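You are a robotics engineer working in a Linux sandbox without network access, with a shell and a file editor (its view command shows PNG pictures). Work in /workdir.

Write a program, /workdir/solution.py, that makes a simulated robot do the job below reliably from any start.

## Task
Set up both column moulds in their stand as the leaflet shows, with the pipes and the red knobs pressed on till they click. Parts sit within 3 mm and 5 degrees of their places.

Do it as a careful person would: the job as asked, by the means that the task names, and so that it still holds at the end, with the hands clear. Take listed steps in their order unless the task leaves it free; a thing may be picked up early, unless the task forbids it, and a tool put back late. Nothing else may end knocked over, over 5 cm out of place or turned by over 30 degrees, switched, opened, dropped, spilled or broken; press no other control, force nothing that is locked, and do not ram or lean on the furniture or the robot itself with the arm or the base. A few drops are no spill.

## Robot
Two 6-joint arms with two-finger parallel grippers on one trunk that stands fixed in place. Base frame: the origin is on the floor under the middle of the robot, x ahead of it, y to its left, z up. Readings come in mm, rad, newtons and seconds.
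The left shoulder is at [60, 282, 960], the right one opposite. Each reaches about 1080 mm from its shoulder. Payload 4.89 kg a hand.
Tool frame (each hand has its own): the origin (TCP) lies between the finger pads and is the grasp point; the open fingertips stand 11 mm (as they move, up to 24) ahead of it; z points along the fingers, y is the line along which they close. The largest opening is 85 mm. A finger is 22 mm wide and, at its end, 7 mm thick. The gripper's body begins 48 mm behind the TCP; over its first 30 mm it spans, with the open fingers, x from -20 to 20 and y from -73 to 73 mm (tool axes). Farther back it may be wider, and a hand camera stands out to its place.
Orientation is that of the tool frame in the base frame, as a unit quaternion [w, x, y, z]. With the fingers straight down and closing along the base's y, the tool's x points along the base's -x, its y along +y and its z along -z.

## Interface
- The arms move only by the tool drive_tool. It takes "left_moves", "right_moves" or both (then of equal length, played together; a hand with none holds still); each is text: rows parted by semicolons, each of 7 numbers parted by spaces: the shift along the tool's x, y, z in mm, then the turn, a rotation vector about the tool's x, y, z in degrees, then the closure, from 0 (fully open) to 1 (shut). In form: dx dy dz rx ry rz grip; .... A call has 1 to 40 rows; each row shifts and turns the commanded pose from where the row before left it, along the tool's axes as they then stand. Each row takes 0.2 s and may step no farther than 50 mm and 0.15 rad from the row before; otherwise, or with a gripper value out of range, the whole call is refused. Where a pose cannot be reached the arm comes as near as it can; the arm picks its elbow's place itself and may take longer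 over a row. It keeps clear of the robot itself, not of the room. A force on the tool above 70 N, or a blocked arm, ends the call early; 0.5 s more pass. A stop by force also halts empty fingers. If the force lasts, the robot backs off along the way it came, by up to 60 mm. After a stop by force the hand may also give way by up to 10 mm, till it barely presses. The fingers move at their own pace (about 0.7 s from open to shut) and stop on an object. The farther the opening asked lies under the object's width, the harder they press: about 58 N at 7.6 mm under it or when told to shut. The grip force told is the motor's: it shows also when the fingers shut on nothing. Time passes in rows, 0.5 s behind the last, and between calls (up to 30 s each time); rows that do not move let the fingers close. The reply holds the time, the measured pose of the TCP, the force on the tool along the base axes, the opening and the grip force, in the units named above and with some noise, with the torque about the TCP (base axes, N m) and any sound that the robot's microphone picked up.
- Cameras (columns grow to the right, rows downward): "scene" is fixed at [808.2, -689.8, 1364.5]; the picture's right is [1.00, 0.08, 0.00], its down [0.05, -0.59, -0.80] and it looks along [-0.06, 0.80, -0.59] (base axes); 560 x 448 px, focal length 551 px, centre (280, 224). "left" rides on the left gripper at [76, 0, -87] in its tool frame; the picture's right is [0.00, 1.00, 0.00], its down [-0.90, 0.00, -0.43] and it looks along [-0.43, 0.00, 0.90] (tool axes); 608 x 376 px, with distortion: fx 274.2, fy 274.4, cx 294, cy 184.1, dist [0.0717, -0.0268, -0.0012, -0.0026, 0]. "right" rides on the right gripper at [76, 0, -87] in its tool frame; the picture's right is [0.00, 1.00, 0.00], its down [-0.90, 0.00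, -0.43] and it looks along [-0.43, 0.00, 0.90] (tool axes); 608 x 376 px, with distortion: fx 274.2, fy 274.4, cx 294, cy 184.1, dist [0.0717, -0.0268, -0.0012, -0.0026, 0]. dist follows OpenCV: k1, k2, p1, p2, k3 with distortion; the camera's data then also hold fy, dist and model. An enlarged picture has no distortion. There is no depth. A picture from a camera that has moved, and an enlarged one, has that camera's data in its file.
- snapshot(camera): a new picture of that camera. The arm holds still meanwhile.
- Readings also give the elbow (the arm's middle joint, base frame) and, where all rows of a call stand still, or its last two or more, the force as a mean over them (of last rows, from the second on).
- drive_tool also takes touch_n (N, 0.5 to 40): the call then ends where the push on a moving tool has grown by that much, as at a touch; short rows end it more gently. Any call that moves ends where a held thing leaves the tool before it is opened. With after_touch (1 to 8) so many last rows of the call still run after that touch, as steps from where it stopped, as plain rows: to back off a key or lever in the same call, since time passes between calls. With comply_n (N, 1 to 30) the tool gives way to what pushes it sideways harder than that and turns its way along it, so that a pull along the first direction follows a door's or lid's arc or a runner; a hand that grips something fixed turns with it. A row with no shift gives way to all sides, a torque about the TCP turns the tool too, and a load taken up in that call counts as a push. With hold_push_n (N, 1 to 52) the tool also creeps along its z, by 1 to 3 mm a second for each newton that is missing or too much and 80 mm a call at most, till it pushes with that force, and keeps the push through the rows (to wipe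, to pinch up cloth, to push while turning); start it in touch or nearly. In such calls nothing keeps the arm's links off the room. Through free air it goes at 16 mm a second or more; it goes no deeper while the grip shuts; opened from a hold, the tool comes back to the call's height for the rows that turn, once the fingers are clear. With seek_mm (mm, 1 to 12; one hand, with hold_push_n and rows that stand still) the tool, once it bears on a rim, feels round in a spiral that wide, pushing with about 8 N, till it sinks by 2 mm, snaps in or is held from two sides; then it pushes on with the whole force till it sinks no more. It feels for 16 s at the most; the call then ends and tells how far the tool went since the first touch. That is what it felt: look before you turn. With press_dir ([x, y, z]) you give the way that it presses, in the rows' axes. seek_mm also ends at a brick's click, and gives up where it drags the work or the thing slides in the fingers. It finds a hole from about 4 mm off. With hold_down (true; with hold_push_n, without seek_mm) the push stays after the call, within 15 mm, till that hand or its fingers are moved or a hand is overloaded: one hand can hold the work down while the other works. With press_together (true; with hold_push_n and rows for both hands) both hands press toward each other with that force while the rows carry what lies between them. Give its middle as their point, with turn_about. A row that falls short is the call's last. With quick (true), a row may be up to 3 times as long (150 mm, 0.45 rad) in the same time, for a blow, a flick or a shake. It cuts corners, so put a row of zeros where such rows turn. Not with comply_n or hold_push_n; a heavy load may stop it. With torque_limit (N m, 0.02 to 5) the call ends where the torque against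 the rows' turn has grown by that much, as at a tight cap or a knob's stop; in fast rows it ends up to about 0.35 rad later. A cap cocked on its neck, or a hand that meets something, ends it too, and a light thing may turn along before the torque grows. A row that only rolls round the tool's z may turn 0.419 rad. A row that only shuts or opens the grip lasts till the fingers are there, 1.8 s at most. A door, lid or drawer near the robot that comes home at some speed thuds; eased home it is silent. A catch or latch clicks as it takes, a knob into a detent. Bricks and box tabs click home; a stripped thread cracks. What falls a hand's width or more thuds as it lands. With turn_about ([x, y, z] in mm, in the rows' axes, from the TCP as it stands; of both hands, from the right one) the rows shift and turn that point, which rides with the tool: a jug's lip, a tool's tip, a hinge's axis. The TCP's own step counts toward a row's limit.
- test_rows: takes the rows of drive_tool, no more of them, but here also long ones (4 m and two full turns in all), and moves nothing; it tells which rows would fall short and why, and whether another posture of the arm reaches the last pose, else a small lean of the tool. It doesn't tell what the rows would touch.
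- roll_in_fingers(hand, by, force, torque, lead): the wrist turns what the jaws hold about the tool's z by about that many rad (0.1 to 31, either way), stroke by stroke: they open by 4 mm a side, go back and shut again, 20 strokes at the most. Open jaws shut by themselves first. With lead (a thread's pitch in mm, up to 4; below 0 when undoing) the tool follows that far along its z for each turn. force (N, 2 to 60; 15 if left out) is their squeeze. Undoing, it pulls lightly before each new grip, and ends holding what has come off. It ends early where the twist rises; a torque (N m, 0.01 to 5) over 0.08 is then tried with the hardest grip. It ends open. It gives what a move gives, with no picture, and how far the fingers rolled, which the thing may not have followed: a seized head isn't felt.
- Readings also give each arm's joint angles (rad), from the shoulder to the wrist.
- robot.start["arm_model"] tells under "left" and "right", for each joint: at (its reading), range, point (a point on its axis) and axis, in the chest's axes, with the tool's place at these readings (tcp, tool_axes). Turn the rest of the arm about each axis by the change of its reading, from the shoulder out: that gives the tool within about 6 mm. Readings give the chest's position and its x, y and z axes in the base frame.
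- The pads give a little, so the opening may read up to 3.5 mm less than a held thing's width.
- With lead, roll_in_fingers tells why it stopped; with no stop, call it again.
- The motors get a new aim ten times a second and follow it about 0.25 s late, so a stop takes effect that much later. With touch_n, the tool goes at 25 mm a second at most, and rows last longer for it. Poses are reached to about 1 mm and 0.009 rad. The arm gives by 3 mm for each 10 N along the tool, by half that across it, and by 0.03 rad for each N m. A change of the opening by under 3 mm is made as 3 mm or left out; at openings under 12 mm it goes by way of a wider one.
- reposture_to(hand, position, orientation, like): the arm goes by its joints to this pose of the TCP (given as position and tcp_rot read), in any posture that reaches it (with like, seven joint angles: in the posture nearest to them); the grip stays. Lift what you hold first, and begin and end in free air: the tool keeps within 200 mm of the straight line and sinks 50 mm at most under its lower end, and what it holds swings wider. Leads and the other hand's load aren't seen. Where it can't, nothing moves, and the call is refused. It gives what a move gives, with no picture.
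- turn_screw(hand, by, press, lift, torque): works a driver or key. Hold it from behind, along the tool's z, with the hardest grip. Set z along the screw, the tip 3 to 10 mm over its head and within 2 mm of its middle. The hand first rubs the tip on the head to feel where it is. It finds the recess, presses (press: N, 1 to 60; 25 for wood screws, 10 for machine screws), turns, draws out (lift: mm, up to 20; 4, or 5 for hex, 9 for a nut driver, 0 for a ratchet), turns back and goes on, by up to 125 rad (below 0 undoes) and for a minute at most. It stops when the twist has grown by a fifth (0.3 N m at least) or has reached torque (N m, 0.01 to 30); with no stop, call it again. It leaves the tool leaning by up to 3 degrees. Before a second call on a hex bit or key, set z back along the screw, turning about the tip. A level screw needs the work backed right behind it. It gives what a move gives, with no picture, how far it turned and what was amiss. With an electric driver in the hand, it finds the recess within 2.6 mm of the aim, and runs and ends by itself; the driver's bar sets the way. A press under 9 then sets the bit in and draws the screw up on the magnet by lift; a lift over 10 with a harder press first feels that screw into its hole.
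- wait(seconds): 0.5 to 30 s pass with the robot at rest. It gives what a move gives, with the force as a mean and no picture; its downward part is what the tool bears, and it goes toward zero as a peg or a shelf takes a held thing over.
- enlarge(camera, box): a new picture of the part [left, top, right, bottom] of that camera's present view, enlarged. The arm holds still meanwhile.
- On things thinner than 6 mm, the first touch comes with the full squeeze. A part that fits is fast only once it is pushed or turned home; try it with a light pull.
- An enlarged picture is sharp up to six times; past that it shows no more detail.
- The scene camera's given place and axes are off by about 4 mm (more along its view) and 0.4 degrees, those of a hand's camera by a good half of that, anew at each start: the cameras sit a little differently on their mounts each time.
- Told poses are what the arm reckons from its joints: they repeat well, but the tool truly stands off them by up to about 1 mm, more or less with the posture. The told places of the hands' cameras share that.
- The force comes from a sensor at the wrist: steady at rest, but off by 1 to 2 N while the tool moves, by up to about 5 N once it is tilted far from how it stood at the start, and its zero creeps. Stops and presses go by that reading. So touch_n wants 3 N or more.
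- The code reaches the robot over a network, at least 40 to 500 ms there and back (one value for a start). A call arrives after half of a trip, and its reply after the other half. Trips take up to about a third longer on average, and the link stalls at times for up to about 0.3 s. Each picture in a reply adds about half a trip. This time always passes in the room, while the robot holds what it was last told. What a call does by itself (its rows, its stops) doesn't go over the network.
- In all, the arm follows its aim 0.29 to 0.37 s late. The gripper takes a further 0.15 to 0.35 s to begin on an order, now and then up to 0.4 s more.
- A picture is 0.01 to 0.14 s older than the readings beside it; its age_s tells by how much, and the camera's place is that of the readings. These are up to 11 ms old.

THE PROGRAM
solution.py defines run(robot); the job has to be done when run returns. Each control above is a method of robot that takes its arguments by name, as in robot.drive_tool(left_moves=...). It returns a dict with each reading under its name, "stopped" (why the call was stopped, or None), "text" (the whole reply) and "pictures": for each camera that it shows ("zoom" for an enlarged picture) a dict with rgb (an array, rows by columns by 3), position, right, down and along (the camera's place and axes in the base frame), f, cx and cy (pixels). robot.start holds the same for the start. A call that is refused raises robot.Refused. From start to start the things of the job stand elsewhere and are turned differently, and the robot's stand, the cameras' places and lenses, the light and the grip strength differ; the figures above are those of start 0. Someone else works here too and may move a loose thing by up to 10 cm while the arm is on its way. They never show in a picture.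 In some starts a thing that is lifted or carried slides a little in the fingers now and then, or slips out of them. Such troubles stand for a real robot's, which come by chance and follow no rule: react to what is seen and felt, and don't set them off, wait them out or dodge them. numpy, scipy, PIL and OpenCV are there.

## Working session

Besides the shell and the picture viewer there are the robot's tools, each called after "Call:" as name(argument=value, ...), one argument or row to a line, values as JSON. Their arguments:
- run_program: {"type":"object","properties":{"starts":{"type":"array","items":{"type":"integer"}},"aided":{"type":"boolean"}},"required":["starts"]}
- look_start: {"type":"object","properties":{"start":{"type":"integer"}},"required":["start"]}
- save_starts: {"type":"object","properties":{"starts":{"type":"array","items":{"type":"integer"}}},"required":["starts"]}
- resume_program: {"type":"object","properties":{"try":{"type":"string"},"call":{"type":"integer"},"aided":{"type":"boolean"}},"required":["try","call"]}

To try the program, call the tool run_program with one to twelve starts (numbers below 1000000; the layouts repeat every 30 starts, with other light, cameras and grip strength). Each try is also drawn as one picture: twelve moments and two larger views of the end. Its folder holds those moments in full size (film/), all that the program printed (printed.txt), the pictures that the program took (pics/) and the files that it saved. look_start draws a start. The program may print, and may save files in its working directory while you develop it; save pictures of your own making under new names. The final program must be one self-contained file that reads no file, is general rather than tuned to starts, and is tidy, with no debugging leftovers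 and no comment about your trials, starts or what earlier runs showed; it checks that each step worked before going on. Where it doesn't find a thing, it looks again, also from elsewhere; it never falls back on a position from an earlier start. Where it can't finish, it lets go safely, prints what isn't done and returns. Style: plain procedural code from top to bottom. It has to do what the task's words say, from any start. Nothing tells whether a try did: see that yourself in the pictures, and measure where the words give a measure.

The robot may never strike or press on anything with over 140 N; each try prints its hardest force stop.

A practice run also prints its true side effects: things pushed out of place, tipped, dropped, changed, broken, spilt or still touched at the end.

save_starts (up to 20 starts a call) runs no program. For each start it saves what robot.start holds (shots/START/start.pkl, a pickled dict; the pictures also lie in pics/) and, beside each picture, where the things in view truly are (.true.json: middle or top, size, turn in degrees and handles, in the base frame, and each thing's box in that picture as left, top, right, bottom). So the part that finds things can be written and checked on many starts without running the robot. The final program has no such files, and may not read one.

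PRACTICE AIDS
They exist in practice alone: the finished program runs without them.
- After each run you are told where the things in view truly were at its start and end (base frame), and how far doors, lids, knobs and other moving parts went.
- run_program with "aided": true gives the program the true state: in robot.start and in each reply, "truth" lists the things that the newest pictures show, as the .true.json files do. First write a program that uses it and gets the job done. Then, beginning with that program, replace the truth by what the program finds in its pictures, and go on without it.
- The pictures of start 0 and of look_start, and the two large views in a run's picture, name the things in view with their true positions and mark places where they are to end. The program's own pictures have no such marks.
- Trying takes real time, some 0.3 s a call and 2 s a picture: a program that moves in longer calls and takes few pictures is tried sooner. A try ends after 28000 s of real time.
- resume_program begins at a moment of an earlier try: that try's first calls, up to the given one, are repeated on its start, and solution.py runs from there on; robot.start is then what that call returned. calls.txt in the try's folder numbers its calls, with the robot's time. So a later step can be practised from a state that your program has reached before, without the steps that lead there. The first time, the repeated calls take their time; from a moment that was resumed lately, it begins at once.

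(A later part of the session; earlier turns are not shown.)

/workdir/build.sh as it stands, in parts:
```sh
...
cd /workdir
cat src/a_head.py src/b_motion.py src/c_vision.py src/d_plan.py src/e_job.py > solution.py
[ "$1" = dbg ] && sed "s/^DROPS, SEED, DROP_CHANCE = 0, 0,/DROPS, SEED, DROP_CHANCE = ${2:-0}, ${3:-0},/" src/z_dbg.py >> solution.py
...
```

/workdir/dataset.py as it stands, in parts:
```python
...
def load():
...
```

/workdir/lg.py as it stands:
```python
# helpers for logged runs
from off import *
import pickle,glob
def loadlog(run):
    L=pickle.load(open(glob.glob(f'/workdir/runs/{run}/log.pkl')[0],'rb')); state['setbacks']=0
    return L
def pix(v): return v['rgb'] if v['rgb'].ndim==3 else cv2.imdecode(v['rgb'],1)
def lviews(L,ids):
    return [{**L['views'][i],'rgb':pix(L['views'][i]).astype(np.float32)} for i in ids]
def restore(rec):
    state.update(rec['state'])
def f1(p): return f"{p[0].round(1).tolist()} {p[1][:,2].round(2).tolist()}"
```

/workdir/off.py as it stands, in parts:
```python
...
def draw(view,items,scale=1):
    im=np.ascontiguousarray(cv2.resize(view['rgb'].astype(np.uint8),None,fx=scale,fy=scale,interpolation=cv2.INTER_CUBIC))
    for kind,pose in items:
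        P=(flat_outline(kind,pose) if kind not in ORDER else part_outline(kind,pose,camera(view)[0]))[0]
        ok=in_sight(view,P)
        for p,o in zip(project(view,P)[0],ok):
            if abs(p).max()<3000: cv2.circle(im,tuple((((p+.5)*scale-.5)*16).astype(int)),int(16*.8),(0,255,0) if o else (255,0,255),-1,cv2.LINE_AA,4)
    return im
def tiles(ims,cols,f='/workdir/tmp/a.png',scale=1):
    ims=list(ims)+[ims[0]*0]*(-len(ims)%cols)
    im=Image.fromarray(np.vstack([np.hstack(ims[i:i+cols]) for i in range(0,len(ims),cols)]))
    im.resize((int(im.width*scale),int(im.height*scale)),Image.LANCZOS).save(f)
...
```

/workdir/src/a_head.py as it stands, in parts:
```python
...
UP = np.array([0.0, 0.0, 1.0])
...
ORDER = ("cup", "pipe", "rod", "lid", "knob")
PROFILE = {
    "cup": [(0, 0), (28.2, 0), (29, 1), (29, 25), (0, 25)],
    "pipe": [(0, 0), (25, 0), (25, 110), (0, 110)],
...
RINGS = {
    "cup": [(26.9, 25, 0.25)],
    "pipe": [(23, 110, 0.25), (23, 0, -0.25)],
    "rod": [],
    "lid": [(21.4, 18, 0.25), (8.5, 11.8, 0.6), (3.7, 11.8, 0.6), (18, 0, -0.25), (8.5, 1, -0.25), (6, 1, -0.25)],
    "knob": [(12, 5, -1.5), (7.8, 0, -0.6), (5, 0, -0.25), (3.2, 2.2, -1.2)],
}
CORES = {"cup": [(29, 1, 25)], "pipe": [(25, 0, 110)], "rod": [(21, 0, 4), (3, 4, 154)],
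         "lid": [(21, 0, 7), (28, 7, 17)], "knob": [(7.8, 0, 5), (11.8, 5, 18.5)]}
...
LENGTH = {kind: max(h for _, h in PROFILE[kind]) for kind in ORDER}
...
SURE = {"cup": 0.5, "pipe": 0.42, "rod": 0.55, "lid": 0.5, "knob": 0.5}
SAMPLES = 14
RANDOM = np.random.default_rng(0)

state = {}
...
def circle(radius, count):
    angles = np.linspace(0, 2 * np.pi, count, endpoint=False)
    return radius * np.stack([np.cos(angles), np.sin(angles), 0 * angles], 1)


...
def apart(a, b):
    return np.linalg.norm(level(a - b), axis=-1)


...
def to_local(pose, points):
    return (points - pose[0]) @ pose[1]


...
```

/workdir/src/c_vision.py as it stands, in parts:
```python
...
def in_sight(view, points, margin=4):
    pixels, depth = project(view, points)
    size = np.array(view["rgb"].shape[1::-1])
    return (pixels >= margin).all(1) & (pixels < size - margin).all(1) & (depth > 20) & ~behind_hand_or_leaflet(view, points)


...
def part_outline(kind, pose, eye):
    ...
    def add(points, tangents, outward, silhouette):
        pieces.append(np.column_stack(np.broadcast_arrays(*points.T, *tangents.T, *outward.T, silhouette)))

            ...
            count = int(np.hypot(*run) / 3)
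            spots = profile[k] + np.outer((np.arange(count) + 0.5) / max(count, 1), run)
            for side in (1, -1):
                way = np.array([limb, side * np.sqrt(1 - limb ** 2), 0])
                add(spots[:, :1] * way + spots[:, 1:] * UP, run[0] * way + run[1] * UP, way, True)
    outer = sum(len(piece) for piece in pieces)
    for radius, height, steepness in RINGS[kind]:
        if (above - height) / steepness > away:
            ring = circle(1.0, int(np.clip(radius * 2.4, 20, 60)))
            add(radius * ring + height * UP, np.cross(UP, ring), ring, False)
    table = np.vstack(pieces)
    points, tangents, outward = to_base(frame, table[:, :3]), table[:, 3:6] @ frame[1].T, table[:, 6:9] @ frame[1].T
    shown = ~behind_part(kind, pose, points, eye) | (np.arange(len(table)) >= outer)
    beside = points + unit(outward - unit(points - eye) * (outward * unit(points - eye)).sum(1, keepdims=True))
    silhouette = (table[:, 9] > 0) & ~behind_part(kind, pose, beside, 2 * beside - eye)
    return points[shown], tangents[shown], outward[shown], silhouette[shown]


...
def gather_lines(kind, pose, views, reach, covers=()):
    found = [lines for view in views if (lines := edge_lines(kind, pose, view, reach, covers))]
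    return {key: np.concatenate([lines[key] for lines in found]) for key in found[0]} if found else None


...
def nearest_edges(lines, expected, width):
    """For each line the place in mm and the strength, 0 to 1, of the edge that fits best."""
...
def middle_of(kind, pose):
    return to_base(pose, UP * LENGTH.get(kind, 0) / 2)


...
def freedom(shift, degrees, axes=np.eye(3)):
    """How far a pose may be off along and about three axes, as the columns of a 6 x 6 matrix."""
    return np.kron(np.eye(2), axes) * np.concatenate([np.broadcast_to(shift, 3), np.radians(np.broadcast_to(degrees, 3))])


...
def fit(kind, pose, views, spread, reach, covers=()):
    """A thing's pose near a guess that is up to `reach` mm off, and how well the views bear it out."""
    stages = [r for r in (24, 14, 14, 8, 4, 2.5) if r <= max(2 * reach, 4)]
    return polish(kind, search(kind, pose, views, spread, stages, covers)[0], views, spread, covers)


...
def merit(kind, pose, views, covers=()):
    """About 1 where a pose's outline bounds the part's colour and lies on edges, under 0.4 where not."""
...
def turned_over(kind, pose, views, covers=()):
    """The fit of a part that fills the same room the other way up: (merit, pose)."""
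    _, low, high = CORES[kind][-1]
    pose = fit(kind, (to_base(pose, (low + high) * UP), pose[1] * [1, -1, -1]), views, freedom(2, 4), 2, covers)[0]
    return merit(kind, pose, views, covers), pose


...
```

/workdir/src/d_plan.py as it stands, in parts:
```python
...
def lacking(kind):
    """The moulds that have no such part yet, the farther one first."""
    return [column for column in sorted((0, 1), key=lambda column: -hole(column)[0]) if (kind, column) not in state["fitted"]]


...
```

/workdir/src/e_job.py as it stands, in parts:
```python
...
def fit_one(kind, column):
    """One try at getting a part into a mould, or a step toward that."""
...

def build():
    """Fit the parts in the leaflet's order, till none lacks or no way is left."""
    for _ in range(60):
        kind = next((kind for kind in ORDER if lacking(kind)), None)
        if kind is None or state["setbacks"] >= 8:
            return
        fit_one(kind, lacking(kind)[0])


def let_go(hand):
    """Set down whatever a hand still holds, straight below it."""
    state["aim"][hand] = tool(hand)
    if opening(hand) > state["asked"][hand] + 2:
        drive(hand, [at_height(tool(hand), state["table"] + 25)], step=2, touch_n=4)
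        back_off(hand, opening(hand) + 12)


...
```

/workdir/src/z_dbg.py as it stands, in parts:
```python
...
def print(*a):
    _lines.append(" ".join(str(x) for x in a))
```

```bash
cd /workdir && grep -v "^      #" runs/029_start103/trace.txt | sed -n 8,110p | cut -c1-290
```

```text
131 get_bearings() -> True [28s]
138 survey(pipe,[778.5,411.3,770.9],0) -> [<[832.2,407.6,774.0] z[-1.0,0.09,0.01]>,<[723.2,274.7,774.0] z[0.19,0.98,-0.01]>] [1s]
138 teeters(<[832.2,407.6,774.0] z[-1.0,0.09,0.01]>) -> False [0s]
144 survey(pipe,[734.8,328.0,771.1],0) -> [<[723.3,274.8,773.2] z[0.19,0.98,0.01]>,<[844.6,406.5,773.1] z[-1.0,0.09,0.01]>] [1s]
144 teeters(<[723.3,274.8,773.2] z[0.19,0.98,0.01]>) -> False [0s]
151  survey(cup,[641.2,388.9,765.6],0) -> [<[641.1,392.0,750.2] z[-0.0,-0.0,1.0]>] [2s]
151  choose(cup,110.00,0.00) -> plan(left cup c3.4 w76.0 g<[641.1,392.0,784.2] z[0.0,0.0,-1.0]> held<[0.0,0.0,34.1] z[0.0,-0.0,-1.0]> put<[768.4,16.5,782.0] z[0.0,0.0,-1.0]>) [0s]
166  pick() -> True [0s]
172   carry() -> True [0s]
172   measure_held() -> True [0s]
      drive left {'touch_n': 4} at [768.3,16.2,783.1] off [-0.4,-0.2,3.6] F[0.2, 0.3, 0.2] op 56.8 stopped in row 15 (left hand): the force on the tool changed
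189  insert() -> True [0s]
195   is_seated(left,cup,0) -> True [0s]
195  secure(cup,0) -> None [0s]
195 fit_one(cup,0) -> None [3s]
201 survey(cup,[579.2,313.7,763.6],0) -> [<[582.7,315.8,749.5] z[-0.3,0.03,0.95]>] [1s]
201 choose(cup,40.00,0.00) -> plan(left cup c6.5 w76.0 g<[582.7,315.8,781.5] z[-0.38,0.04,-0.92]> held<[-12.2,-0.0,29.6] z[0.64,0.0,-0.77]> put<[543.0,43.6,780.6] z[0.66,-0.38,-0.64]>) [0s]
      FLIP cup 1 True
215 pick() -> True [0s]
220  carry() -> True [0s]
220  measure_held() -> True [0s]
      drive left {'touch_n': 4} at [542.9,43.6,779.9] off [-0.1,0.0,9.1] F[0.6, 1.8, 0.2] op 58.0 stopped in row 33 (left hand): the force on the tool changed
231 put_down() -> True [0s]
238 survey(cup,[560.0,33.9,769.6],0) -> [<[574.5,33.3,769.1] z[-0.87,0.5,-0.0]>] [6s]
251 choose(cup,40.00,0.00) -> plan(right cup c35.8 w76.0 g<[571.3,35.1,781.8] z[-0.49,0.29,-0.82]> held<[10.2,-0.0,8.4] z[-0.82,-0.0,0.57]> put<[535.4,252.3,763.4] z[0.21,0.79,-0.57]>) [2s]
      FLIP cup 2 True
266 pick() -> True [0s]
277  carry() -> True [0s]
277  measure_held() -> True [0s]
      drive right {'touch_n': 4} at [535.5,251.8,761.1] off [0.1,-0.6,7.4] F[-1.9, 1.5, 0.4] op 57.6 stopped in row 32 (right hand): the force on the tool change
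287 put_down() -> True [0s]
      FLIP done
299  survey(cup,[540.0,265.2,752.1],0) -> [<[539.3,264.4,739.4] z[-0.0,0.0,1.0]>] [1s]
299  choose(cup,110.00,0.00) -> plan(left cup c2.9 w76.0 g<[539.1,264.4,773.5] z[0.0,-0.0,-1.0]> held<[-0.0,0.0,34.1] z[-0.0,0.0,-1.0]> put<[728.6,112.8,781.9] z[-0.0,-0.0,-1.0]>) [0s]
313  pick() -> True [0s]
318   carry() -> True [0s]
318   measure_held() -> True [0s]
      drive left {'touch_n': 4} at [728.7,112.7,781.8] off [0.1,0.1,2.3] F[0.4, 0.1, 1.9] op 57.6 stopped in row 15 (left hand): the force on the tool changed
336  insert() -> True [0s]
342   is_seated(left,cup,1) -> True [0s]
342  secure(cup,1) -> None [0s]
342 fit_one(cup,1) -> None [3s]
348  survey(pipe,[733.4,328.8,774.6],0) -> [<[724.4,275.0,773.3] z[0.18,0.98,0.01]>,<[844.8,407.5,774.0] z[-1.0,0.08,0.01]>] [1s]
348  choose(pipe,60.00,0.00) -> plan(left pipe c11.2 w68.0 g<[729.0,299.5,778.6] z[0.13,0.7,-0.7]> held<[56.6,-0.0,63.6] z[-0.71,0.0,-0.71]> put<[763.9,19.0,836.7] z[0.61,-0.35,-0.71]>) [0s]
364  pick() -> True [0s]
371   carry() -> True [0s]
371   measure_held() -> True [0s]
      drive left {'touch_n': 4} at [763.7,19.4,838.4] off [0.0,0.4,5.3] F[0.3, 1.6, 1.0] op 50.1 stopped in row 20 (left hand): the force on the tool changed
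386  insert() -> True [0s]
      drive left {'touch_n': 5} at [767.6,16.0,810.6] off [-0.0,-0.4,9.9] F[-0.4, 0.2, 1.6] op 85.2 stopped in row 18 (left hand): the force on the tool changed
402    touch([767.6,16.4,861.7]) -> left [0s]
       409.2 heard: snap
      drive left {} at [767.2,17.0,919.0] off [-2.3,1.7,-17.7] F[-0.2, -0.8, 0.6] op 85.2 fell short
412   press(left,pipe,0,[15,24,32,39,45,51]) -> None [0s]
418   is_seated(left,pipe,0) -> True [0s]
418  secure(pipe,0) -> None [0s]
418 fit_one(pipe,0) -> None [2s]
424  survey(pipe,[790.0,412.0,774.4],0) -> [<[722.9,417.4,774.2] z[1.0,-0.08,-0.0]>] [1s]
424  choose(pipe,60.00,0.00) -> plan(left pipe c11.2 w68.0 g<[806.2,410.9,780.2] z[-0.5,0.04,-0.86]> held<[69.3,-0.0,47.1] z[-0.87,0.0,-0.5]> put<[723.2,114.5,835.3] z[0.84,-0.22,-0.5]>) [0s]
438  pick() -> True [0s]
444   carry() -> True [0s]
444   measure_held() -> True [0s]
      drive left {'touch_n': 4} at [721.9,114.7,858.2] off [0.3,0.0,25.1] F[0.0, 1.1, 0.8] op 48.8 stopped in row 6 (left hand): the force on the tool changed 
457   carry() -> True [0s]
457   measure_held() -> True [0s]
457  insert() -> False [1s]
461     carry() -> True [0s]
461     measure_held() -> True [0s]
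      drive left {'touch_n': 4} at [551.3,39.0,825.4] off [-1.2,0.6,8.7] F[1.0, 1.5, 1.5] op 48.8 stopped in row 30 (left hand): the force on the tool changed
473    put_down() -> True [0s]
473   give_up() -> None [0s]
480    find_stand() -> <[748.7,64.5,759.6] z[0.0,0.0,1.0]> [0s]
480   refind_stand() -> True [0s]
485   is_seated(left,cup,1) -> True [0s]
485  recover(1) -> None [1s]
485 fit_one(pipe,1) -> None [3s]
492  survey(pipe,[557.4,35.1,795.8],0) -> [] [4s]
502  survey(pipe,[557.4,35.1,795.8],True) -> [<[557.9,35.0,740.1] z[-0.0,0.0,1.0]>] [2s]
502  choose(pipe,60.00,0.00) -> plan(left pipe c3.7 w68.0 g<[557.6,35.3,827.2] z[0.0,-0.0,-1.0]> held<[0.0,0.0,87.1] z[0.0,-0.0,-1.0]> put<[728.9,112.7,838.7] z[0.0,-0.0,-1.0]>) [0s]
516  pick() -> True [0s]
521   carry() -> True [0s]
521   measure_held() -> True [0s]
      drive left {'touch_n': 4} at [728.8,112.4,860.2] off [-0.2,-0.3,26.2] F[-0.3, -0.1, 1.4] op 50.1 stopped in row 5 (left hand): the force on the tool changed 
531   carry() -> True [0s]
531   measure_held() -> True [0s]
      drive left {'touch_n': 4} at [729.2,112.6,860.1] off [0.2,0.0,25.6] F[-0.2, 0.2, 1.3] op 50.1 stopped in row 6 (left hand): the force on the tool changed 
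542   carry() -> True [0s]
542   measure_held() -> True [0s]
      drive left {'touch_n': 4} at [730.3,111.8,860.2] off [0.2,-0.4,25.8] F[0.7, 1.3, 1.3] op 50.1 stopped in row 6 (left hand): the force on the tool changed 
554   carry() -> True [0s]
554   measure_held() -> True [0s]
      drive left {'touch_n': 4} at [728.0,112.8,860.1] off [0.3,-0.2,25.6] F[-0.6, -0.3, 1.3] op 50.1 stopped in row 5 (left hand): the force on the tool changed 
565   carry() -> True [0s]
565   measure_held() -> True [0s]
      drive left {'touch_n': 4} at [729.5,113.8,860.2] off [0.3,-0.0,26.0] F[0.4, 1.4, 2.6] op 50.1 stopped in row 5 (left hand): the force on the tool changed 
575   carry() -> True [0s]
575   measure_held() -> True [0s]
      drive left {'touch_n': 4} at [728.9,111.5,860.1] off [0.3,0.2,25.6] F[-0.3, 0.2, 1.6] op 50.1 stopped in row 5 (left hand): the force on the tool changed 
584  insert() -> False [2s]
588     carry() -> True [0s]
588     measure_held() -> True [0s]
      drive left {'touch_n': 4} at [538.1,244.5,827.5] off [-0.3,-0.3,9.3] F[-0.2, 0.6, 0.8] op 50.1 stopped in row 28 (left hand): the force on the tool changed
599    put_down() -> True [0s]
```

```bash
cd /workdir; for s in 100 102 103 104 105 106 120 122; do echo == $s; grep -A12 "FLIP done" runs/029_start$s/trace.txt | head -14 | grep -E "survey|pick cup|is_seated cup|measure_held cup" | cut -c1-170; grep FLIP runs/029_start$s/trace.txt | tr '\n' ' '; echo; done
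```

```text
== 100
341  survey(cup,[641.7,-164.8,752.4],0) -> [<[642.3,-163.4,739.3] z[-0.0,0.0,1.0]>] [1s]
      #12 pick cup [v62] at [642.2,-163.6,738.7] d[-0.1,-0.2,-0.6] a0.3 sup 0.62 merit 0.86
      #13 measure_held cup [v65] at [352.1,117.3,856.9] d[-0.2,0.5,-0.1] a0.5 sup 0.53 merit 0.75
      #14 measure_held cup [v65] at [352.1,117.3,856.9] d[-0.2,0.5,7.9] a0.6 sup 0.54 merit 0.74
      FLIP cup 1 True       FLIP cup 2 True       FLIP done 
== 102
296  survey(cup,[497.2,-383.1,753.6],0) -> [<[497.0,-382.7,740.3] z[-0.0,0.0,1.0]>] [2s]
      #12 pick cup [v66] at [496.4,-382.8,739.9] d[-0.6,-0.1,-0.4] a0.0 sup 0.81 merit 0.99
      #13 measure_held cup [v69] at [351.8,8.9,856.8] d[0.1,0.3,-0.6] a0.4 sup 0.72 merit 0.86
      #14 measure_held cup [v69] at [351.8,8.9,856.8] d[0.1,0.3,7.4] a0.4 sup 0.72 merit 0.87
      FLIP cup 1 True       FLIP cup 2 True       FLIP done       FLIP lid 1 False       FLIP lid 2 False       FLIP done       FLIP knob 1 True       FLIP knob 2 False       FLIP done 
== 103
299  survey(cup,[540.0,265.2,752.1],0) -> [<[539.3,264.4,739.4] z[-0.0,0.0,1.0]>] [1s]
      #12 pick cup [v62] at [539.6,264.3,739.1] d[0.2,-0.1,-0.3] a0.2 sup 0.54 merit 0.82
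      #13 measure_held cup [v65] at [729.1,112.6,856.6] d[0.1,0.1,-0.3] a0.2 sup 0.64 merit 0.81
      #14 measure_held cup [v65] at [729.1,112.6,856.6] d[0.1,0.1,7.7] a0.1 sup 0.64 merit 0.81
      FLIP cup 1 True       FLIP cup 2 True       FLIP done 
== 104
280  survey(cup,[378.2,-381.5,748.3],0) -> [<[379.0,-380.9,739.1] z[-0.0,-0.0,1.0]>] [3s]
      #12 pick cup [v62] at [379.1,-380.9,738.8] d[0.1,0.1,-0.4] a0.0 sup 0.72 merit 0.98
      #13 measure_held cup [v65] at [416.8,70.7,857.1] d[-0.2,-0.9,-0.2] a0.1 sup 0.64 merit 0.80
      #14 measure_held cup [v65] at [416.8,70.7,857.1] d[-0.2,-0.9,7.8] a0.1 sup 0.64 merit 0.80
      FLIP cup 1 True       FLIP cup 2 True       FLIP done 
== 105
292  survey(cup,[639.8,-304.6,753.1],0) -> [<[639.9,-304.8,739.8] z[-0.0,0.0,1.0]>] [1s]
      #12 pick cup [v62] at [640.3,-304.7,739.5] d[0.4,0.1,-0.3] a0.1 sup 0.67 merit 0.86
      #13 measure_held cup [v65] at [398.2,119.0,857.6] d[-0.2,-1.0,0.1] a0.3 sup 0.58 merit 0.72
      #14 measure_held cup [v65] at [398.2,119.0,857.6] d[-0.2,-1.0,8.1] a0.2 sup 0.58 merit 0.72
      FLIP cup 1 True       FLIP cup 2 True       FLIP done 
== 106
274  survey(cup,[340.9,219.1,770.0],0) -> [<[329.9,225.3,769.7] z[0.87,-0.5,0.0]>] [4s]
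      #10 pick cup [v75] at [329.9,225.2,769.0] d[-0.0,-0.1,-0.7] a0.0 sup 0.76 merit 1.02
      #11 measure_held cup [v78] at [421.4,56.2,859.4] d[0.3,-1.9,0.2] a0.3 sup 0.91 merit 0.92
      #12 measure_held cup [v78] at [421.3,56.6,855.6] d[0.0,-1.0,4.4] a2.1 sup 0.53 merit 0.38
      FLIP cup 1 True       FLIP cup 2 False       FLIP done       FLIP lid 1 True       FLIP lid 2 False       FLIP done       FLIP knob 1 False       FLIP knob 2 False       FLIP done 
== 120
342  survey(cup,[466.0,358.3,752.3],0) -> [<[465.3,358.4,739.0] z[-0.0,-0.0,1.0]>] [3s]
      #12 pick cup [v78] at [465.5,358.3,739.1] d[0.2,-0.1,0.1] a0.2 sup 0.58 merit 0.78
      #13 measure_held cup [v81] at [756.5,149.4,856.8] d[-0.4,-0.3,-0.1] a0.1 sup 0.52 merit 0.73
      #14 measure_held cup [v81] at [756.5,149.4,856.8] d[-0.4,-0.3,7.9] a0.2 sup 0.52 merit 0.73
      FLIP cup 1 True       FLIP cup 2 True       FLIP done 
== 122
357  survey(cup,[463.0,377.8,753.1],0) -> [<[462.3,376.4,739.4] z[-0.0,-0.0,1.0]>] [1s]
      #19 pick cup [v64] at [462.5,376.3,739.1] d[0.1,-0.1,-0.3] a0.0 sup 0.57 merit 0.77
      #20 measure_held cup [v67] at [572.1,49.5,857.1] d[-0.0,-0.0,-0.8] a0.3 sup 0.66 merit 0.81
      #21 measure_held cup [v67] at [572.1,49.5,857.1] d[-0.0,-0.0,7.2] a0.3 sup 0.66 merit 0.81
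      FLIP cup 1 True       FLIP cup 2 True       FLIP done 
```

```bash
cd /workdir && cat > t25.py <<'E'
# extract early part of the logs of run 029 into small files
import pickle,gc,sys
for s in (100,102,103,104,105,106,120,122):
    L=pickle.load(open(f'runs/029_start{s}/log.pkl','rb'))
    if len(L['views'])>330:
        n=130
        L['views']=L['views'][:n]; L['fits']=[f for f in L['fits'] if max(f['views'])<n]; L['finds']=[f for f in L['finds'] if max(f['views'])<n]
        pickle.dump(L,open(f'runs/029_start{s}/log.pkl','wb'))
    print(s,len(L['views'])); del L; gc.collect()
E
python3 t25.py; cat > t26.py <<'E'
from lg import *
from PIL import ImageDraw
ims=[]
for s,p in ((100,62),(102,66),(103,62),(104,62),(105,62),(120,78),(122,64)):
    L=loadlog(f'029_start{s}')
    first=[f for f in L['fits'] if f['who']=='pick'][0]['views'][0]
    seat_=[f for f in L['fits'] if f['who']=='is_seated'][1]['views'][0]
    for i in (first-1,first,p-1,p,seat_):
        im=pix(L['views'][i]); h,w=im.shape[:2]
        im=Image.fromarray(im[:,w//2-h//2:w//2+h//2]).resize((250,250),Image.LANCZOS); ImageDraw.Draw(im).text((3,3),f'{s}:{i}',fill=(255,0,0)); ims.append(np.array(im))
tiles(ims,5,scale=0.9)
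E
python3 t26.py
```

```text
100 130
102 188
103 130
104 130
105 130
106 197
120 130
122 130
```

View /workdir/tmp/a.png

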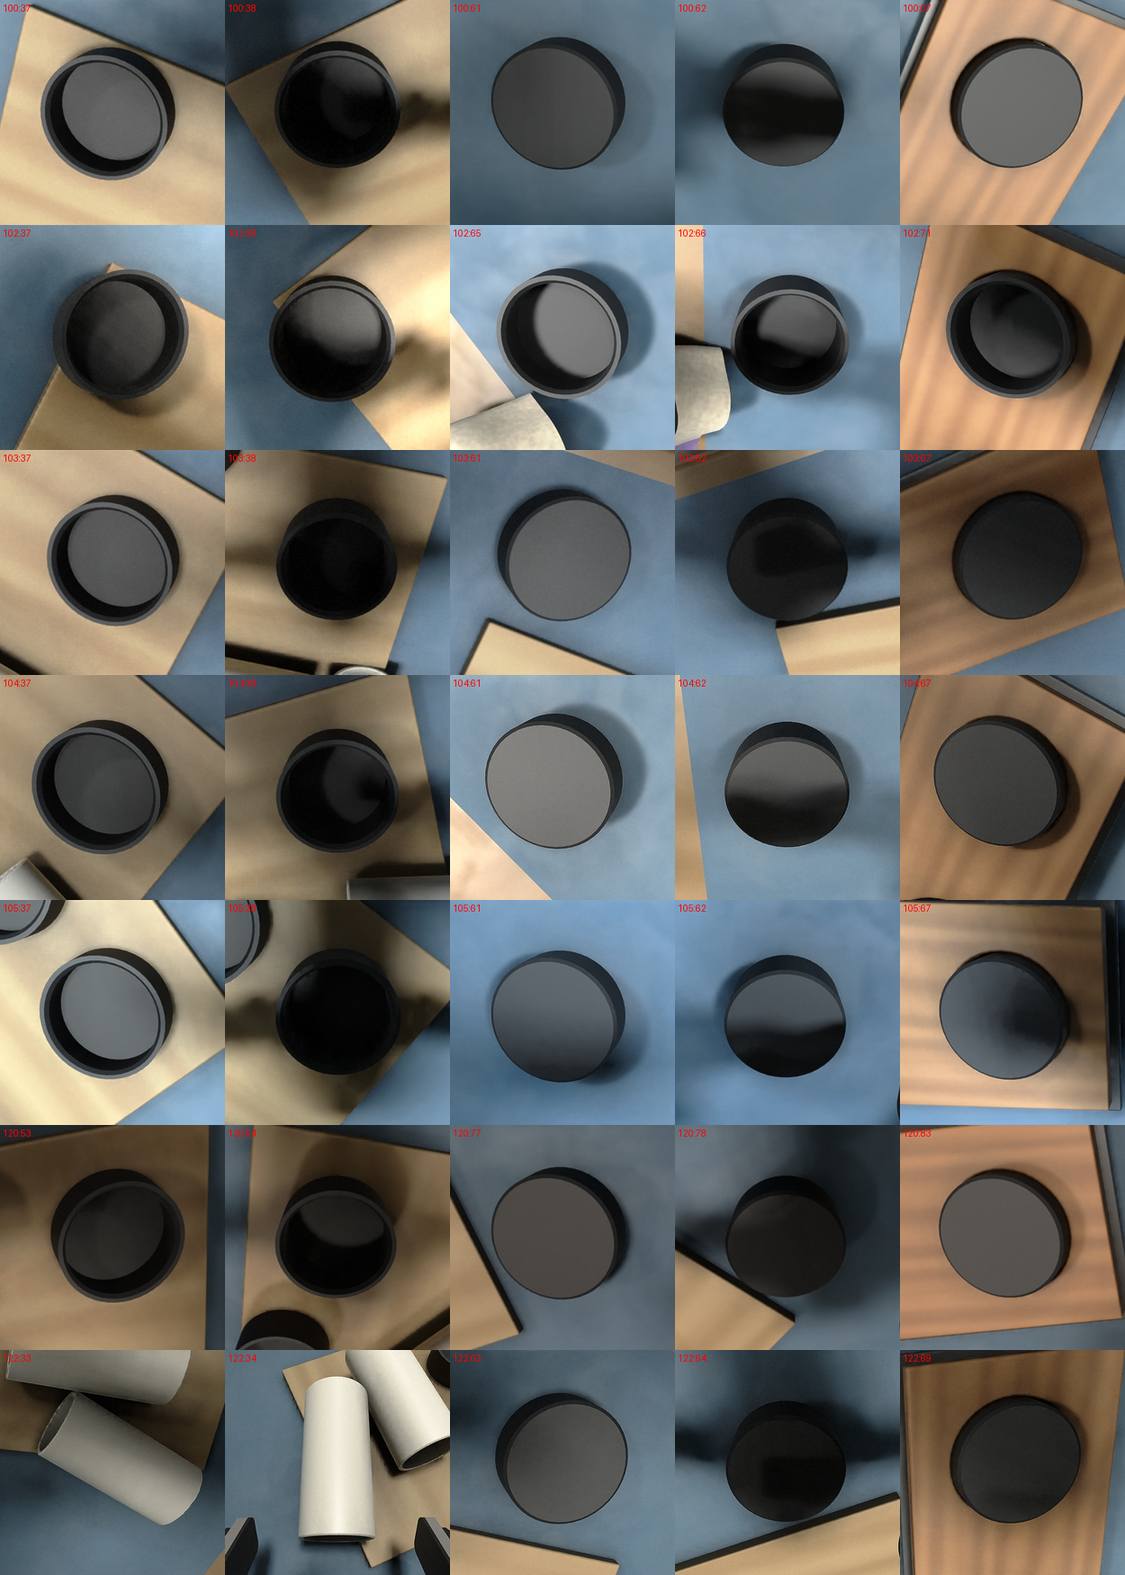

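```bash
cd /workdir && cat > t27.py <<'E'
# collect small cup samples (views + pose + label) from the logs
from lg import *
import gc
S=[]
for run in sorted(glob.glob('runs/0[12]*/log.pkl')):
    run=run.split('/')[1]
    if run[:3] in('027','028','022','024'): continue
    L=loadlog(run)
    def label(ids,pose):
        for i in ids[::-1]:
            for t in L['views'][i].get('truth') or []:
                if 'cup' in t['name'] and np.linalg.norm(np.array(t['centre'])-middle_of('cup',pose))<8: return t['tilt']
    for f in L.get('finds',[]):
        if f['kind']=='cup' and len(f['views'])==4:
            for p in f['out']:
                S.append(dict(run=run,who='survey',pose=p,tilt=label(f['views'],p),views=[L['views'][i] for i in f['views']],state=f['state'],covers=()))
    for f in L['fits']:
        if f['kind']=='cup':
            S.append(dict(run=run,who=f['who'],pose=f['out'][0],start=f['pose'],spread=f['spread'],reach=f['reach'],sup=f['out'][1],tilt=label(f['views'],f['out'][0]),views=[L['views'][i] for i in f['views']],state=f['state'],covers=f['covers']))
    for s in S:
        s['state']={k:v for k,v in s['state'].items() if k not in('mat','boards')}
        for v in s['views']:
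            if v['rgb'].ndim==3: v['rgb']=cv2.imencode('.png',v['rgb'].astype(np.uint8))[1]
    del L; gc.collect()
pickle.dump(S,open('tmp/cups.pkl','wb'))
import collections
print(collections.Counter((s['who'],None if s['tilt'] is None else int(round(s['tilt']/45)*45)) for s in S))
E
time python3 t27.py; ls -la tmp/cups.pkl
```

```text
Counter({('measure_held', 0): 175, ('survey', 0): 147, ('pick', 0): 95, ('track_part', 0): 91, ('is_seated', 0): 90, ('track_part', 180): 46, ('measure_held', None): 43, ('survey', None): 20, ('measure_held', 180): 20, ('is_seated', None): 18, ('pick', None): 16, ('measure_held', 90): 14, ('track_part', None): 12, ('survey', 90): 10, ('is_seated', 180): 10, ('pick', 90): 7, ('survey', 180): 4, ('pick', 180): 4})
-rw-r--r-- 1 agent agent 330886081 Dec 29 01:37 tmp/cups.pkl
real	0m6.830s
user	0m4.838s
sys	0m2.036s
```

```bash
cd /workdir && python3 - <<'E'
s=open('src/a_head.py').read()
s=s.replace('"cup": [(0, 0), (28.2, 0), (29, 1), (29, 25), (0, 25)],','"cup": [(0, 0), (27.2, 0), (29, 1.8), (29, 25), (0, 25)],')
s=s.replace('"cup": [(26.9, 25, 0.25)],','"cup": [(26.9, 25, 0.25), (25.3, 4, 0.25), (27.2, 0, -0.25)],')
s=s.replace('CORES = {"cup": [(29, 1, 25)]','CORES = {"cup": [(29, 1, 25)]')
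open('src/a_head.py','w').write(s)
s=open('src/c_vision.py').read()
old='''            ring = circle(1.0, int(np.clip(radius * 2.4, 20, 60)))
            add(radius * ring + height * UP, np.cross(UP, ring), ring, False)
'''
new='''            ring = circle(1.0, int(np.clip(radius * 2.4, 20, 60)))
            if steepness > 0 and height < LENGTH[kind]:
                share = (LENGTH[kind] - height) / (above - height)
                ring = ring[apart((1 - share) * radius * ring, [-share * away, 0, 0]) < RINGS[kind][0][0] - 2.5]
            add(radius * ring + height * UP, np.cross(UP, ring), ring, False)
'''
assert old in s
open('src/c_vision.py','w').write(s.replace(old,new))
E
cat > t28.py <<'E'
from lg import *
S=pickle.load(open('tmp/cups.pkl','rb'))
def V(s): return [{**v,'rgb':pix(v).astype(np.float32)} for v in s['views']]
if __name__=='__main__':
  ims=[]
  for want in (0,180):
    for s in [s for s in S if s['who']=='survey' and s['tilt'] is not None and abs(s['tilt']-want)<3][::(25 if want==0 else 1)][:6]:
        restore(s); v=V(s)[1]; pose=s['pose']
        if want==180: pose=turned_over('cup',pose,V(s)[1::2])[1]
        im=draw(v,[('cup',pose)],2); h,w=im.shape[:2]; ims.append(im[h//2-270:h//2+270,w//2-270:w//2+270])
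  tiles(ims,5,scale=0.55)
  offs=[]
  for s in [s for s in S if s['who']=='survey' and s['tilt'] is not None and abs(s['tilt'])<3][::4]:
    restore(s)
    l=gather_lines('cup',s['pose'],V(s)[1::2],2.5); loc=to_local(s['pose'],l['points'])
    pl,st=nearest_edges(l,0*l['step'],0*l['step']+1.0)
    m=(abs(loc[:,2]-4)<0.01)&(np.hypot(*loc[:,:2].T)<26)&(st>0.5)
    if m.sum()>8: offs.append(np.median(pl[m]))
  print(np.round(offs,2),np.median(offs))
E
python3 t28.py
```

```text
Traceback (most recent call last):
  File "/workdir/t28.py", line 15, in <module>
    l=gather_lines('cup',s['pose'],V(s)[1::2],2.5); loc=to_local(s['pose'],l['points'])
                                                                           ~^^^^^^^^^^
TypeError: 'NoneType' object is not subscriptable
```

View /workdir/tmp/a.png

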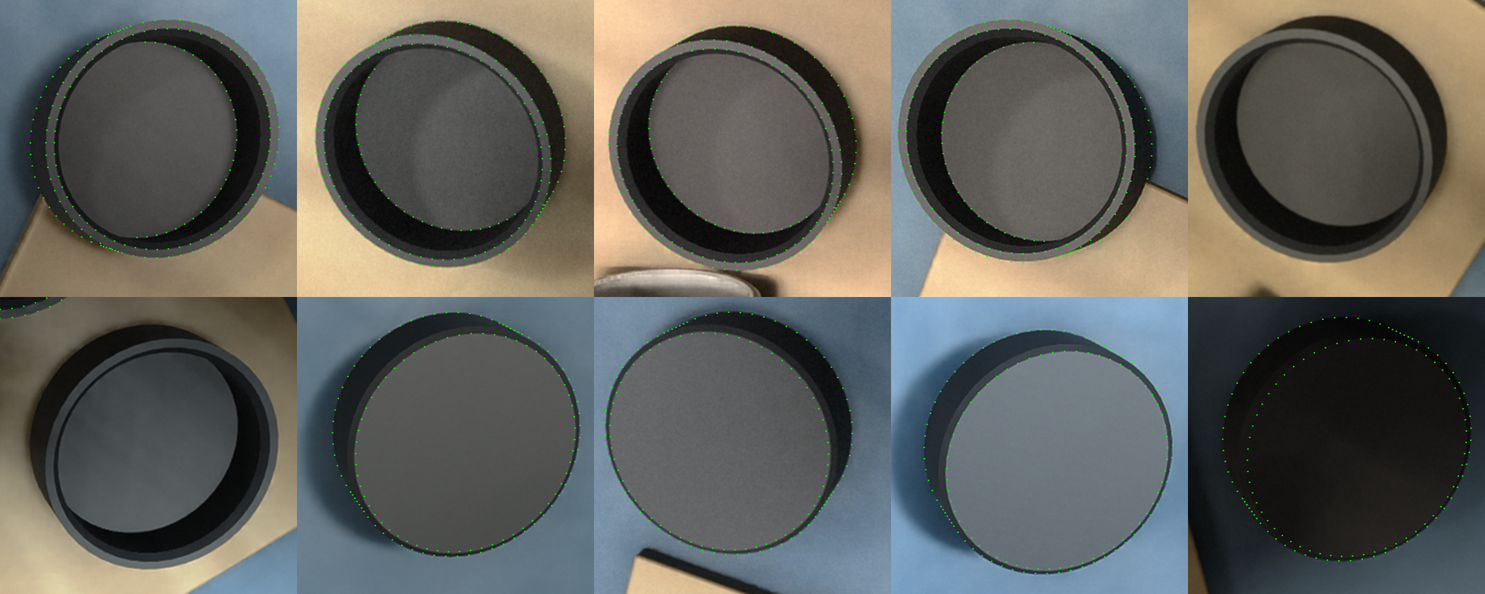

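```bash
cd /workdir && cat > t29.py <<'E'
from t28 import *
import collections
res=collections.defaultdict(list)
for s in S:
    if s['who'] not in('survey','is_seated') or abs(s['pose'][1][2,2])<0.9: continue
    restore(s); views=V(s); pose=s['pose']
    if s['who']=='survey':
        sh={}
        for view in sorted(views,key=lambda v:np.linalg.norm(v['at']-pose[0])/v['f']):
            if in_sight(view,pose[0]+circle(29,6)).mean()>0.8: sh.setdefault(tuple(np.round(view['at']/20)),view)
        views=list(sh.values()); who='survey' if views and views[0]['f']>900 else 'wide'
    else: who='seat'
    if len(views)<2: continue
    if pose[1][2,2]<0: pose=turned_over('cup',pose,views,s['covers'])[1]
    pose=fit('cup',pose,views,freedom(2,3),2,s['covers'])[0]
    up=merit('cup',pose,views,s['covers']); dn=turned_over('cup',pose,views,s['covers'])[0]
    lab='?' if s['tilt'] is None else 'up' if s['tilt']<90 else 'DOWN'
    if lab=='?' and s['run'][:3]!='029': lab='up'
    res[who,lab].append((round(up-dn,3),s['run'],s['views'][0]['id'],round(up,2)))
for k,v in sorted(res.items()):
    v.sort(); print(k,len(v),'median',v[len(v)//2][0]); print('   ',v if k[1]!='up' else v[:8])
E
time python3 t29.py
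```

```text
('seat', '?') 6 median -0.065
    [(-0.125, '029_start100', 127, 0.72), (-0.113, '029_start105', 67, 0.72), (-0.084, '029_start122', 69, 0.68), (-0.065, '029_start100', 97, 0.68), (-0.065, '029_start120', 119, 0.69), (0.168, '029_start122', 45, 0.94)]
('seat', 'DOWN') 10 median -0.069
    [(-0.122, '029_start100', 67, 0.74), (-0.108, '029_start104', 67, 0.66), (-0.102, '029_start104', 109, 0.65), (-0.097, '029_start105', 113, 0.66), (-0.076, '029_start122', 115, 0.69), (-0.069, '029_start120', 83, 0.69), (-0.061, '029_start105', 109, 0.63), (-0.061, '029_start105', 117, 0.64), (-0.056, '029_start103', 97, 0.69), (-0.053, '029_start103', 67, 0.68)]
('seat', 'up') 102 median 0.135
    [(-0.06, '021_start41', 44, 0.27), (-0.058, '021_start41', 77, 0.35), (-0.048, '021_start41', 40, 0.36), (-0.031, '021_start41', 73, 0.31), (-0.031, '021_start41', 81, 0.32), (-0.022, '021_start41', 48, 0.37), (0.075, '029_start105', 43, 0.78), (0.077, '021_start41', 97, 0.8)]
('survey', '?') 4 median 0.164
    [(-0.145, '029_start122', 60, 0.97), (-0.135, '029_start104', 58, 0.91), (0.164, '029_start122', 48, 1.17), (0.172, '029_start122', 36, 1.22)]
('survey', 'DOWN') 4 median -0.11
    [(-0.138, '029_start100', 58, 0.82), (-0.127, '029_start103', 58, 0.91), (-0.11, '029_start105', 58, 0.72), (-0.102, '029_start120', 74, 0.79)]
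('survey', 'up') 116 median 0.16
    [(0.037, '025_start43', 45, 1.05), (0.054, '020_start4', 53, 0.98), (0.078, '020_start9', 30, 0.94), (0.085, '020_start15', 46, 1.02), (0.086, '021_start41', 88, 0.79), (0.089, '023_start70', 40, 1.06), (0.09, '021_start41', 84, 0.83), (0.09, '029_start106', 41, 1.08)]
('wide', '?') 1 median 0.055
    [(0.055, '029_start122', 36, 1.12)]
('wide', 'up') 44 median 0.063
    [(-0.005, '029_start102', 34, 0.91), (0.012, '023_start43', 34, 0.8), (0.015, '023_start49', 30, 0.82), (0.015, '025_start43', 36, 0.79), (0.028, '020_start14', 34, 0.99), (0.028, '025_start74', 34, 0.94), (0.031, '025_start43', 45, 0.87), (0.033, '029_start106', 41, 1.02)]
real	0m24.210s
user	0m24.058s
sys	0m0.352s
```

```bash
cd /workdir && cat > t30.py <<'E'
from t28 import *
import collections
res=collections.defaultdict(list)
for s in S:
    if s['who']=='survey' or s['tilt']==180 or (s['run'][:3]=='029' and s['tilt'] is None): continue
    restore(s); views=V(s)
    pose,sup=fit('cup',s['start'],views,s['spread'],s['reach'],s['covers'])
    res[s['who']].append((round(sup,2),round(s['sup'],2),round(merit('cup',pose,views,s['covers']),2),round(float(np.linalg.norm(pose[0]-s['pose'][0])),1),s['run'],s['views'][0]['id']))
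for k,v in sorted(res.items()):
    v.sort(); a=np.array([x[:4] for x in v]); print(k,len(v),'median new/old/merit/move',np.median(a,0),'90% move',np.percentile(a[:,3],90)); print('   ',v[:12])
E
time python3 t30.py
python3 - <<'E'
s=open('/workdir/src/e_job.py').read()
old=s[s.index('def build():'):s.index('def let_go')]
new='''def build():
    """Fit the parts in the leaflet's order, till none lacks or many tries have brought nothing."""
    most, tries = 0, 0
    while (kind := next(filter(lacking, ORDER), None)) and state["setbacks"] < 8 and tries < MOST_TRIES:
        fit_one(kind, lacking(kind)[0])
        most, tries = (most + 1, 0) if len(state["fitted"]) > most else (most, tries + 1)


'''
open('/workdir/src/e_job.py','w').write(s.replace(old,new))
s=open('/workdir/src/a_head.py').read()
open('/workdir/src/a_head.py','w').write(s.replace('SAMPLES = 14\n','SAMPLES, MOST_TRIES = 14, 14\n'))
E
```

```text
is_seated 102 median new/old/merit/move [0.73 0.75 0.9  0.1 ] 90% move 0.2
    [(0.24, 0.23, 0.29, 2.4, '021_start41', 81), (0.25, 0.23, 0.31, 0.3, '021_start41', 73), (0.26, 0.22, 0.35, 1.3, '021_start41', 77), (0.26, 0.24, 0.38, 0.5, '021_start41', 40), (0.27, 0.22, 0.37, 1.7, '021_start41', 48), (0.27, 0.35, 0.34, 12.3, '021_start41', 44), (0.57, 0.57, 0.78, 0.4, '029_start105', 43), (0.6, 0.6, 0.73, 0.2, '020_start18', 51), (0.6, 0.6, 0.76, 0.2, '023_start49', 51), (0.6, 0.61, 0.8, 0.5, '021_start41', 97), (0.61, 0.61, 0.79, 0.1, '025_start79', 43), (0.62, 0.61, 0.78, 0.1, '025_start79', 55)]
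measure_held 224 median new/old/merit/move [0.63 0.68 0.8  0.3 ] 90% move 0.6
    [(0.22, 0.38, 0.22, 6.3, '023_start43', 52), (0.23, 0.23, 0.12, 7.7, '023_start43', 52), (0.24, 0.28, 0.14, 0.8, '023_start43', 52), (0.28, 0.27, 0.19, 1.1, '023_start43', 52), (0.29, 0.4, 0.33, 2.2, '023_start43', 41), (0.31, 0.63, 0.18, 13.3, '023_start43', 52), (0.31, 0.69, 0.37, 3.2, '023_start43', 41), (0.32, 0.36, 0.3, 0.1, '023_start43', 52), (0.38, 0.33, 0.42, 9.8, '023_start43', 52), (0.38, 0.53, 0.29, 6.2, '029_start106', 78), (0.4, 0.35, 0.4, 3.7, '023_start43', 90), (0.48, 0.55, 0.64, 0.2, '029_start105', 41)]
pick 112 median new/old/merit/move [0.73  0.79  0.995 0.1  ] 90% move 0.39000000000000057
    [(0.09, 0.1, -0.03, 1.0, '025_start43', 40), (0.11, 0.07, -0.02, 2.6, '020_start37', 50), (0.48, 0.53, 0.85, 0.3, '020_start9', 46), (0.49, 0.49, 0.63, 0.1, '029_start102', 50), (0.53, 0.57, 0.64, 0.7, '029_start102', 60), (0.53, 0.59, 0.85, 0.2, '023_start62', 52), (0.54, 0.59, 0.81, 0.1, '021_start31', 38), (0.54, 0.61, 0.87, 0.1, '021_start36', 40), (0.54, 0.62, 0.82, 0.1, '029_start105', 38), (0.54, 0.62, 0.91, 0.2, '023_start43', 38), (0.55, 0.59, 0.77, 0.2, '023_start66', 46), (0.55, 0.61, 0.92, 0.2, '029_start103', 38)]
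track_part 101 median new/old/merit/move [0.76 0.73 1.03 0.1 ] 90% move 0.2
    [(0.48, 0.43, 0.64, 0.3, '023_start43', 101), (0.54, 0.53, 0.68, 0.1, '023_start43', 134), (0.56, 0.59, 0.66, 0.1, '023_start49', 60), (0.59, 0.58, 0.88, 0.1, '023_start43', 104), (0.6, 0.6, 0.73, 0.1, '025_start79', 64), (0.6, 0.6, 0.9, 0.0, '023_start43', 107), (0.62, 0.62, 0.92, 0.0, '023_start43', 110), (0.62, 0.62, 0.92, 0.2, '023_start43', 116), (0.64, 0.64, 0.93, 0.0, '023_start43', 113), (0.65, 0.64, 0.81, 0.1, '026_start94', 111), (0.65, 0.65, 0.98, 0.1, '025_start73', 85), (0.66, 0.6, 0.92, 0.1, '023_start49', 72)]
real	0m19.884s
user	0m19.728s
sys	0m0.352s
```

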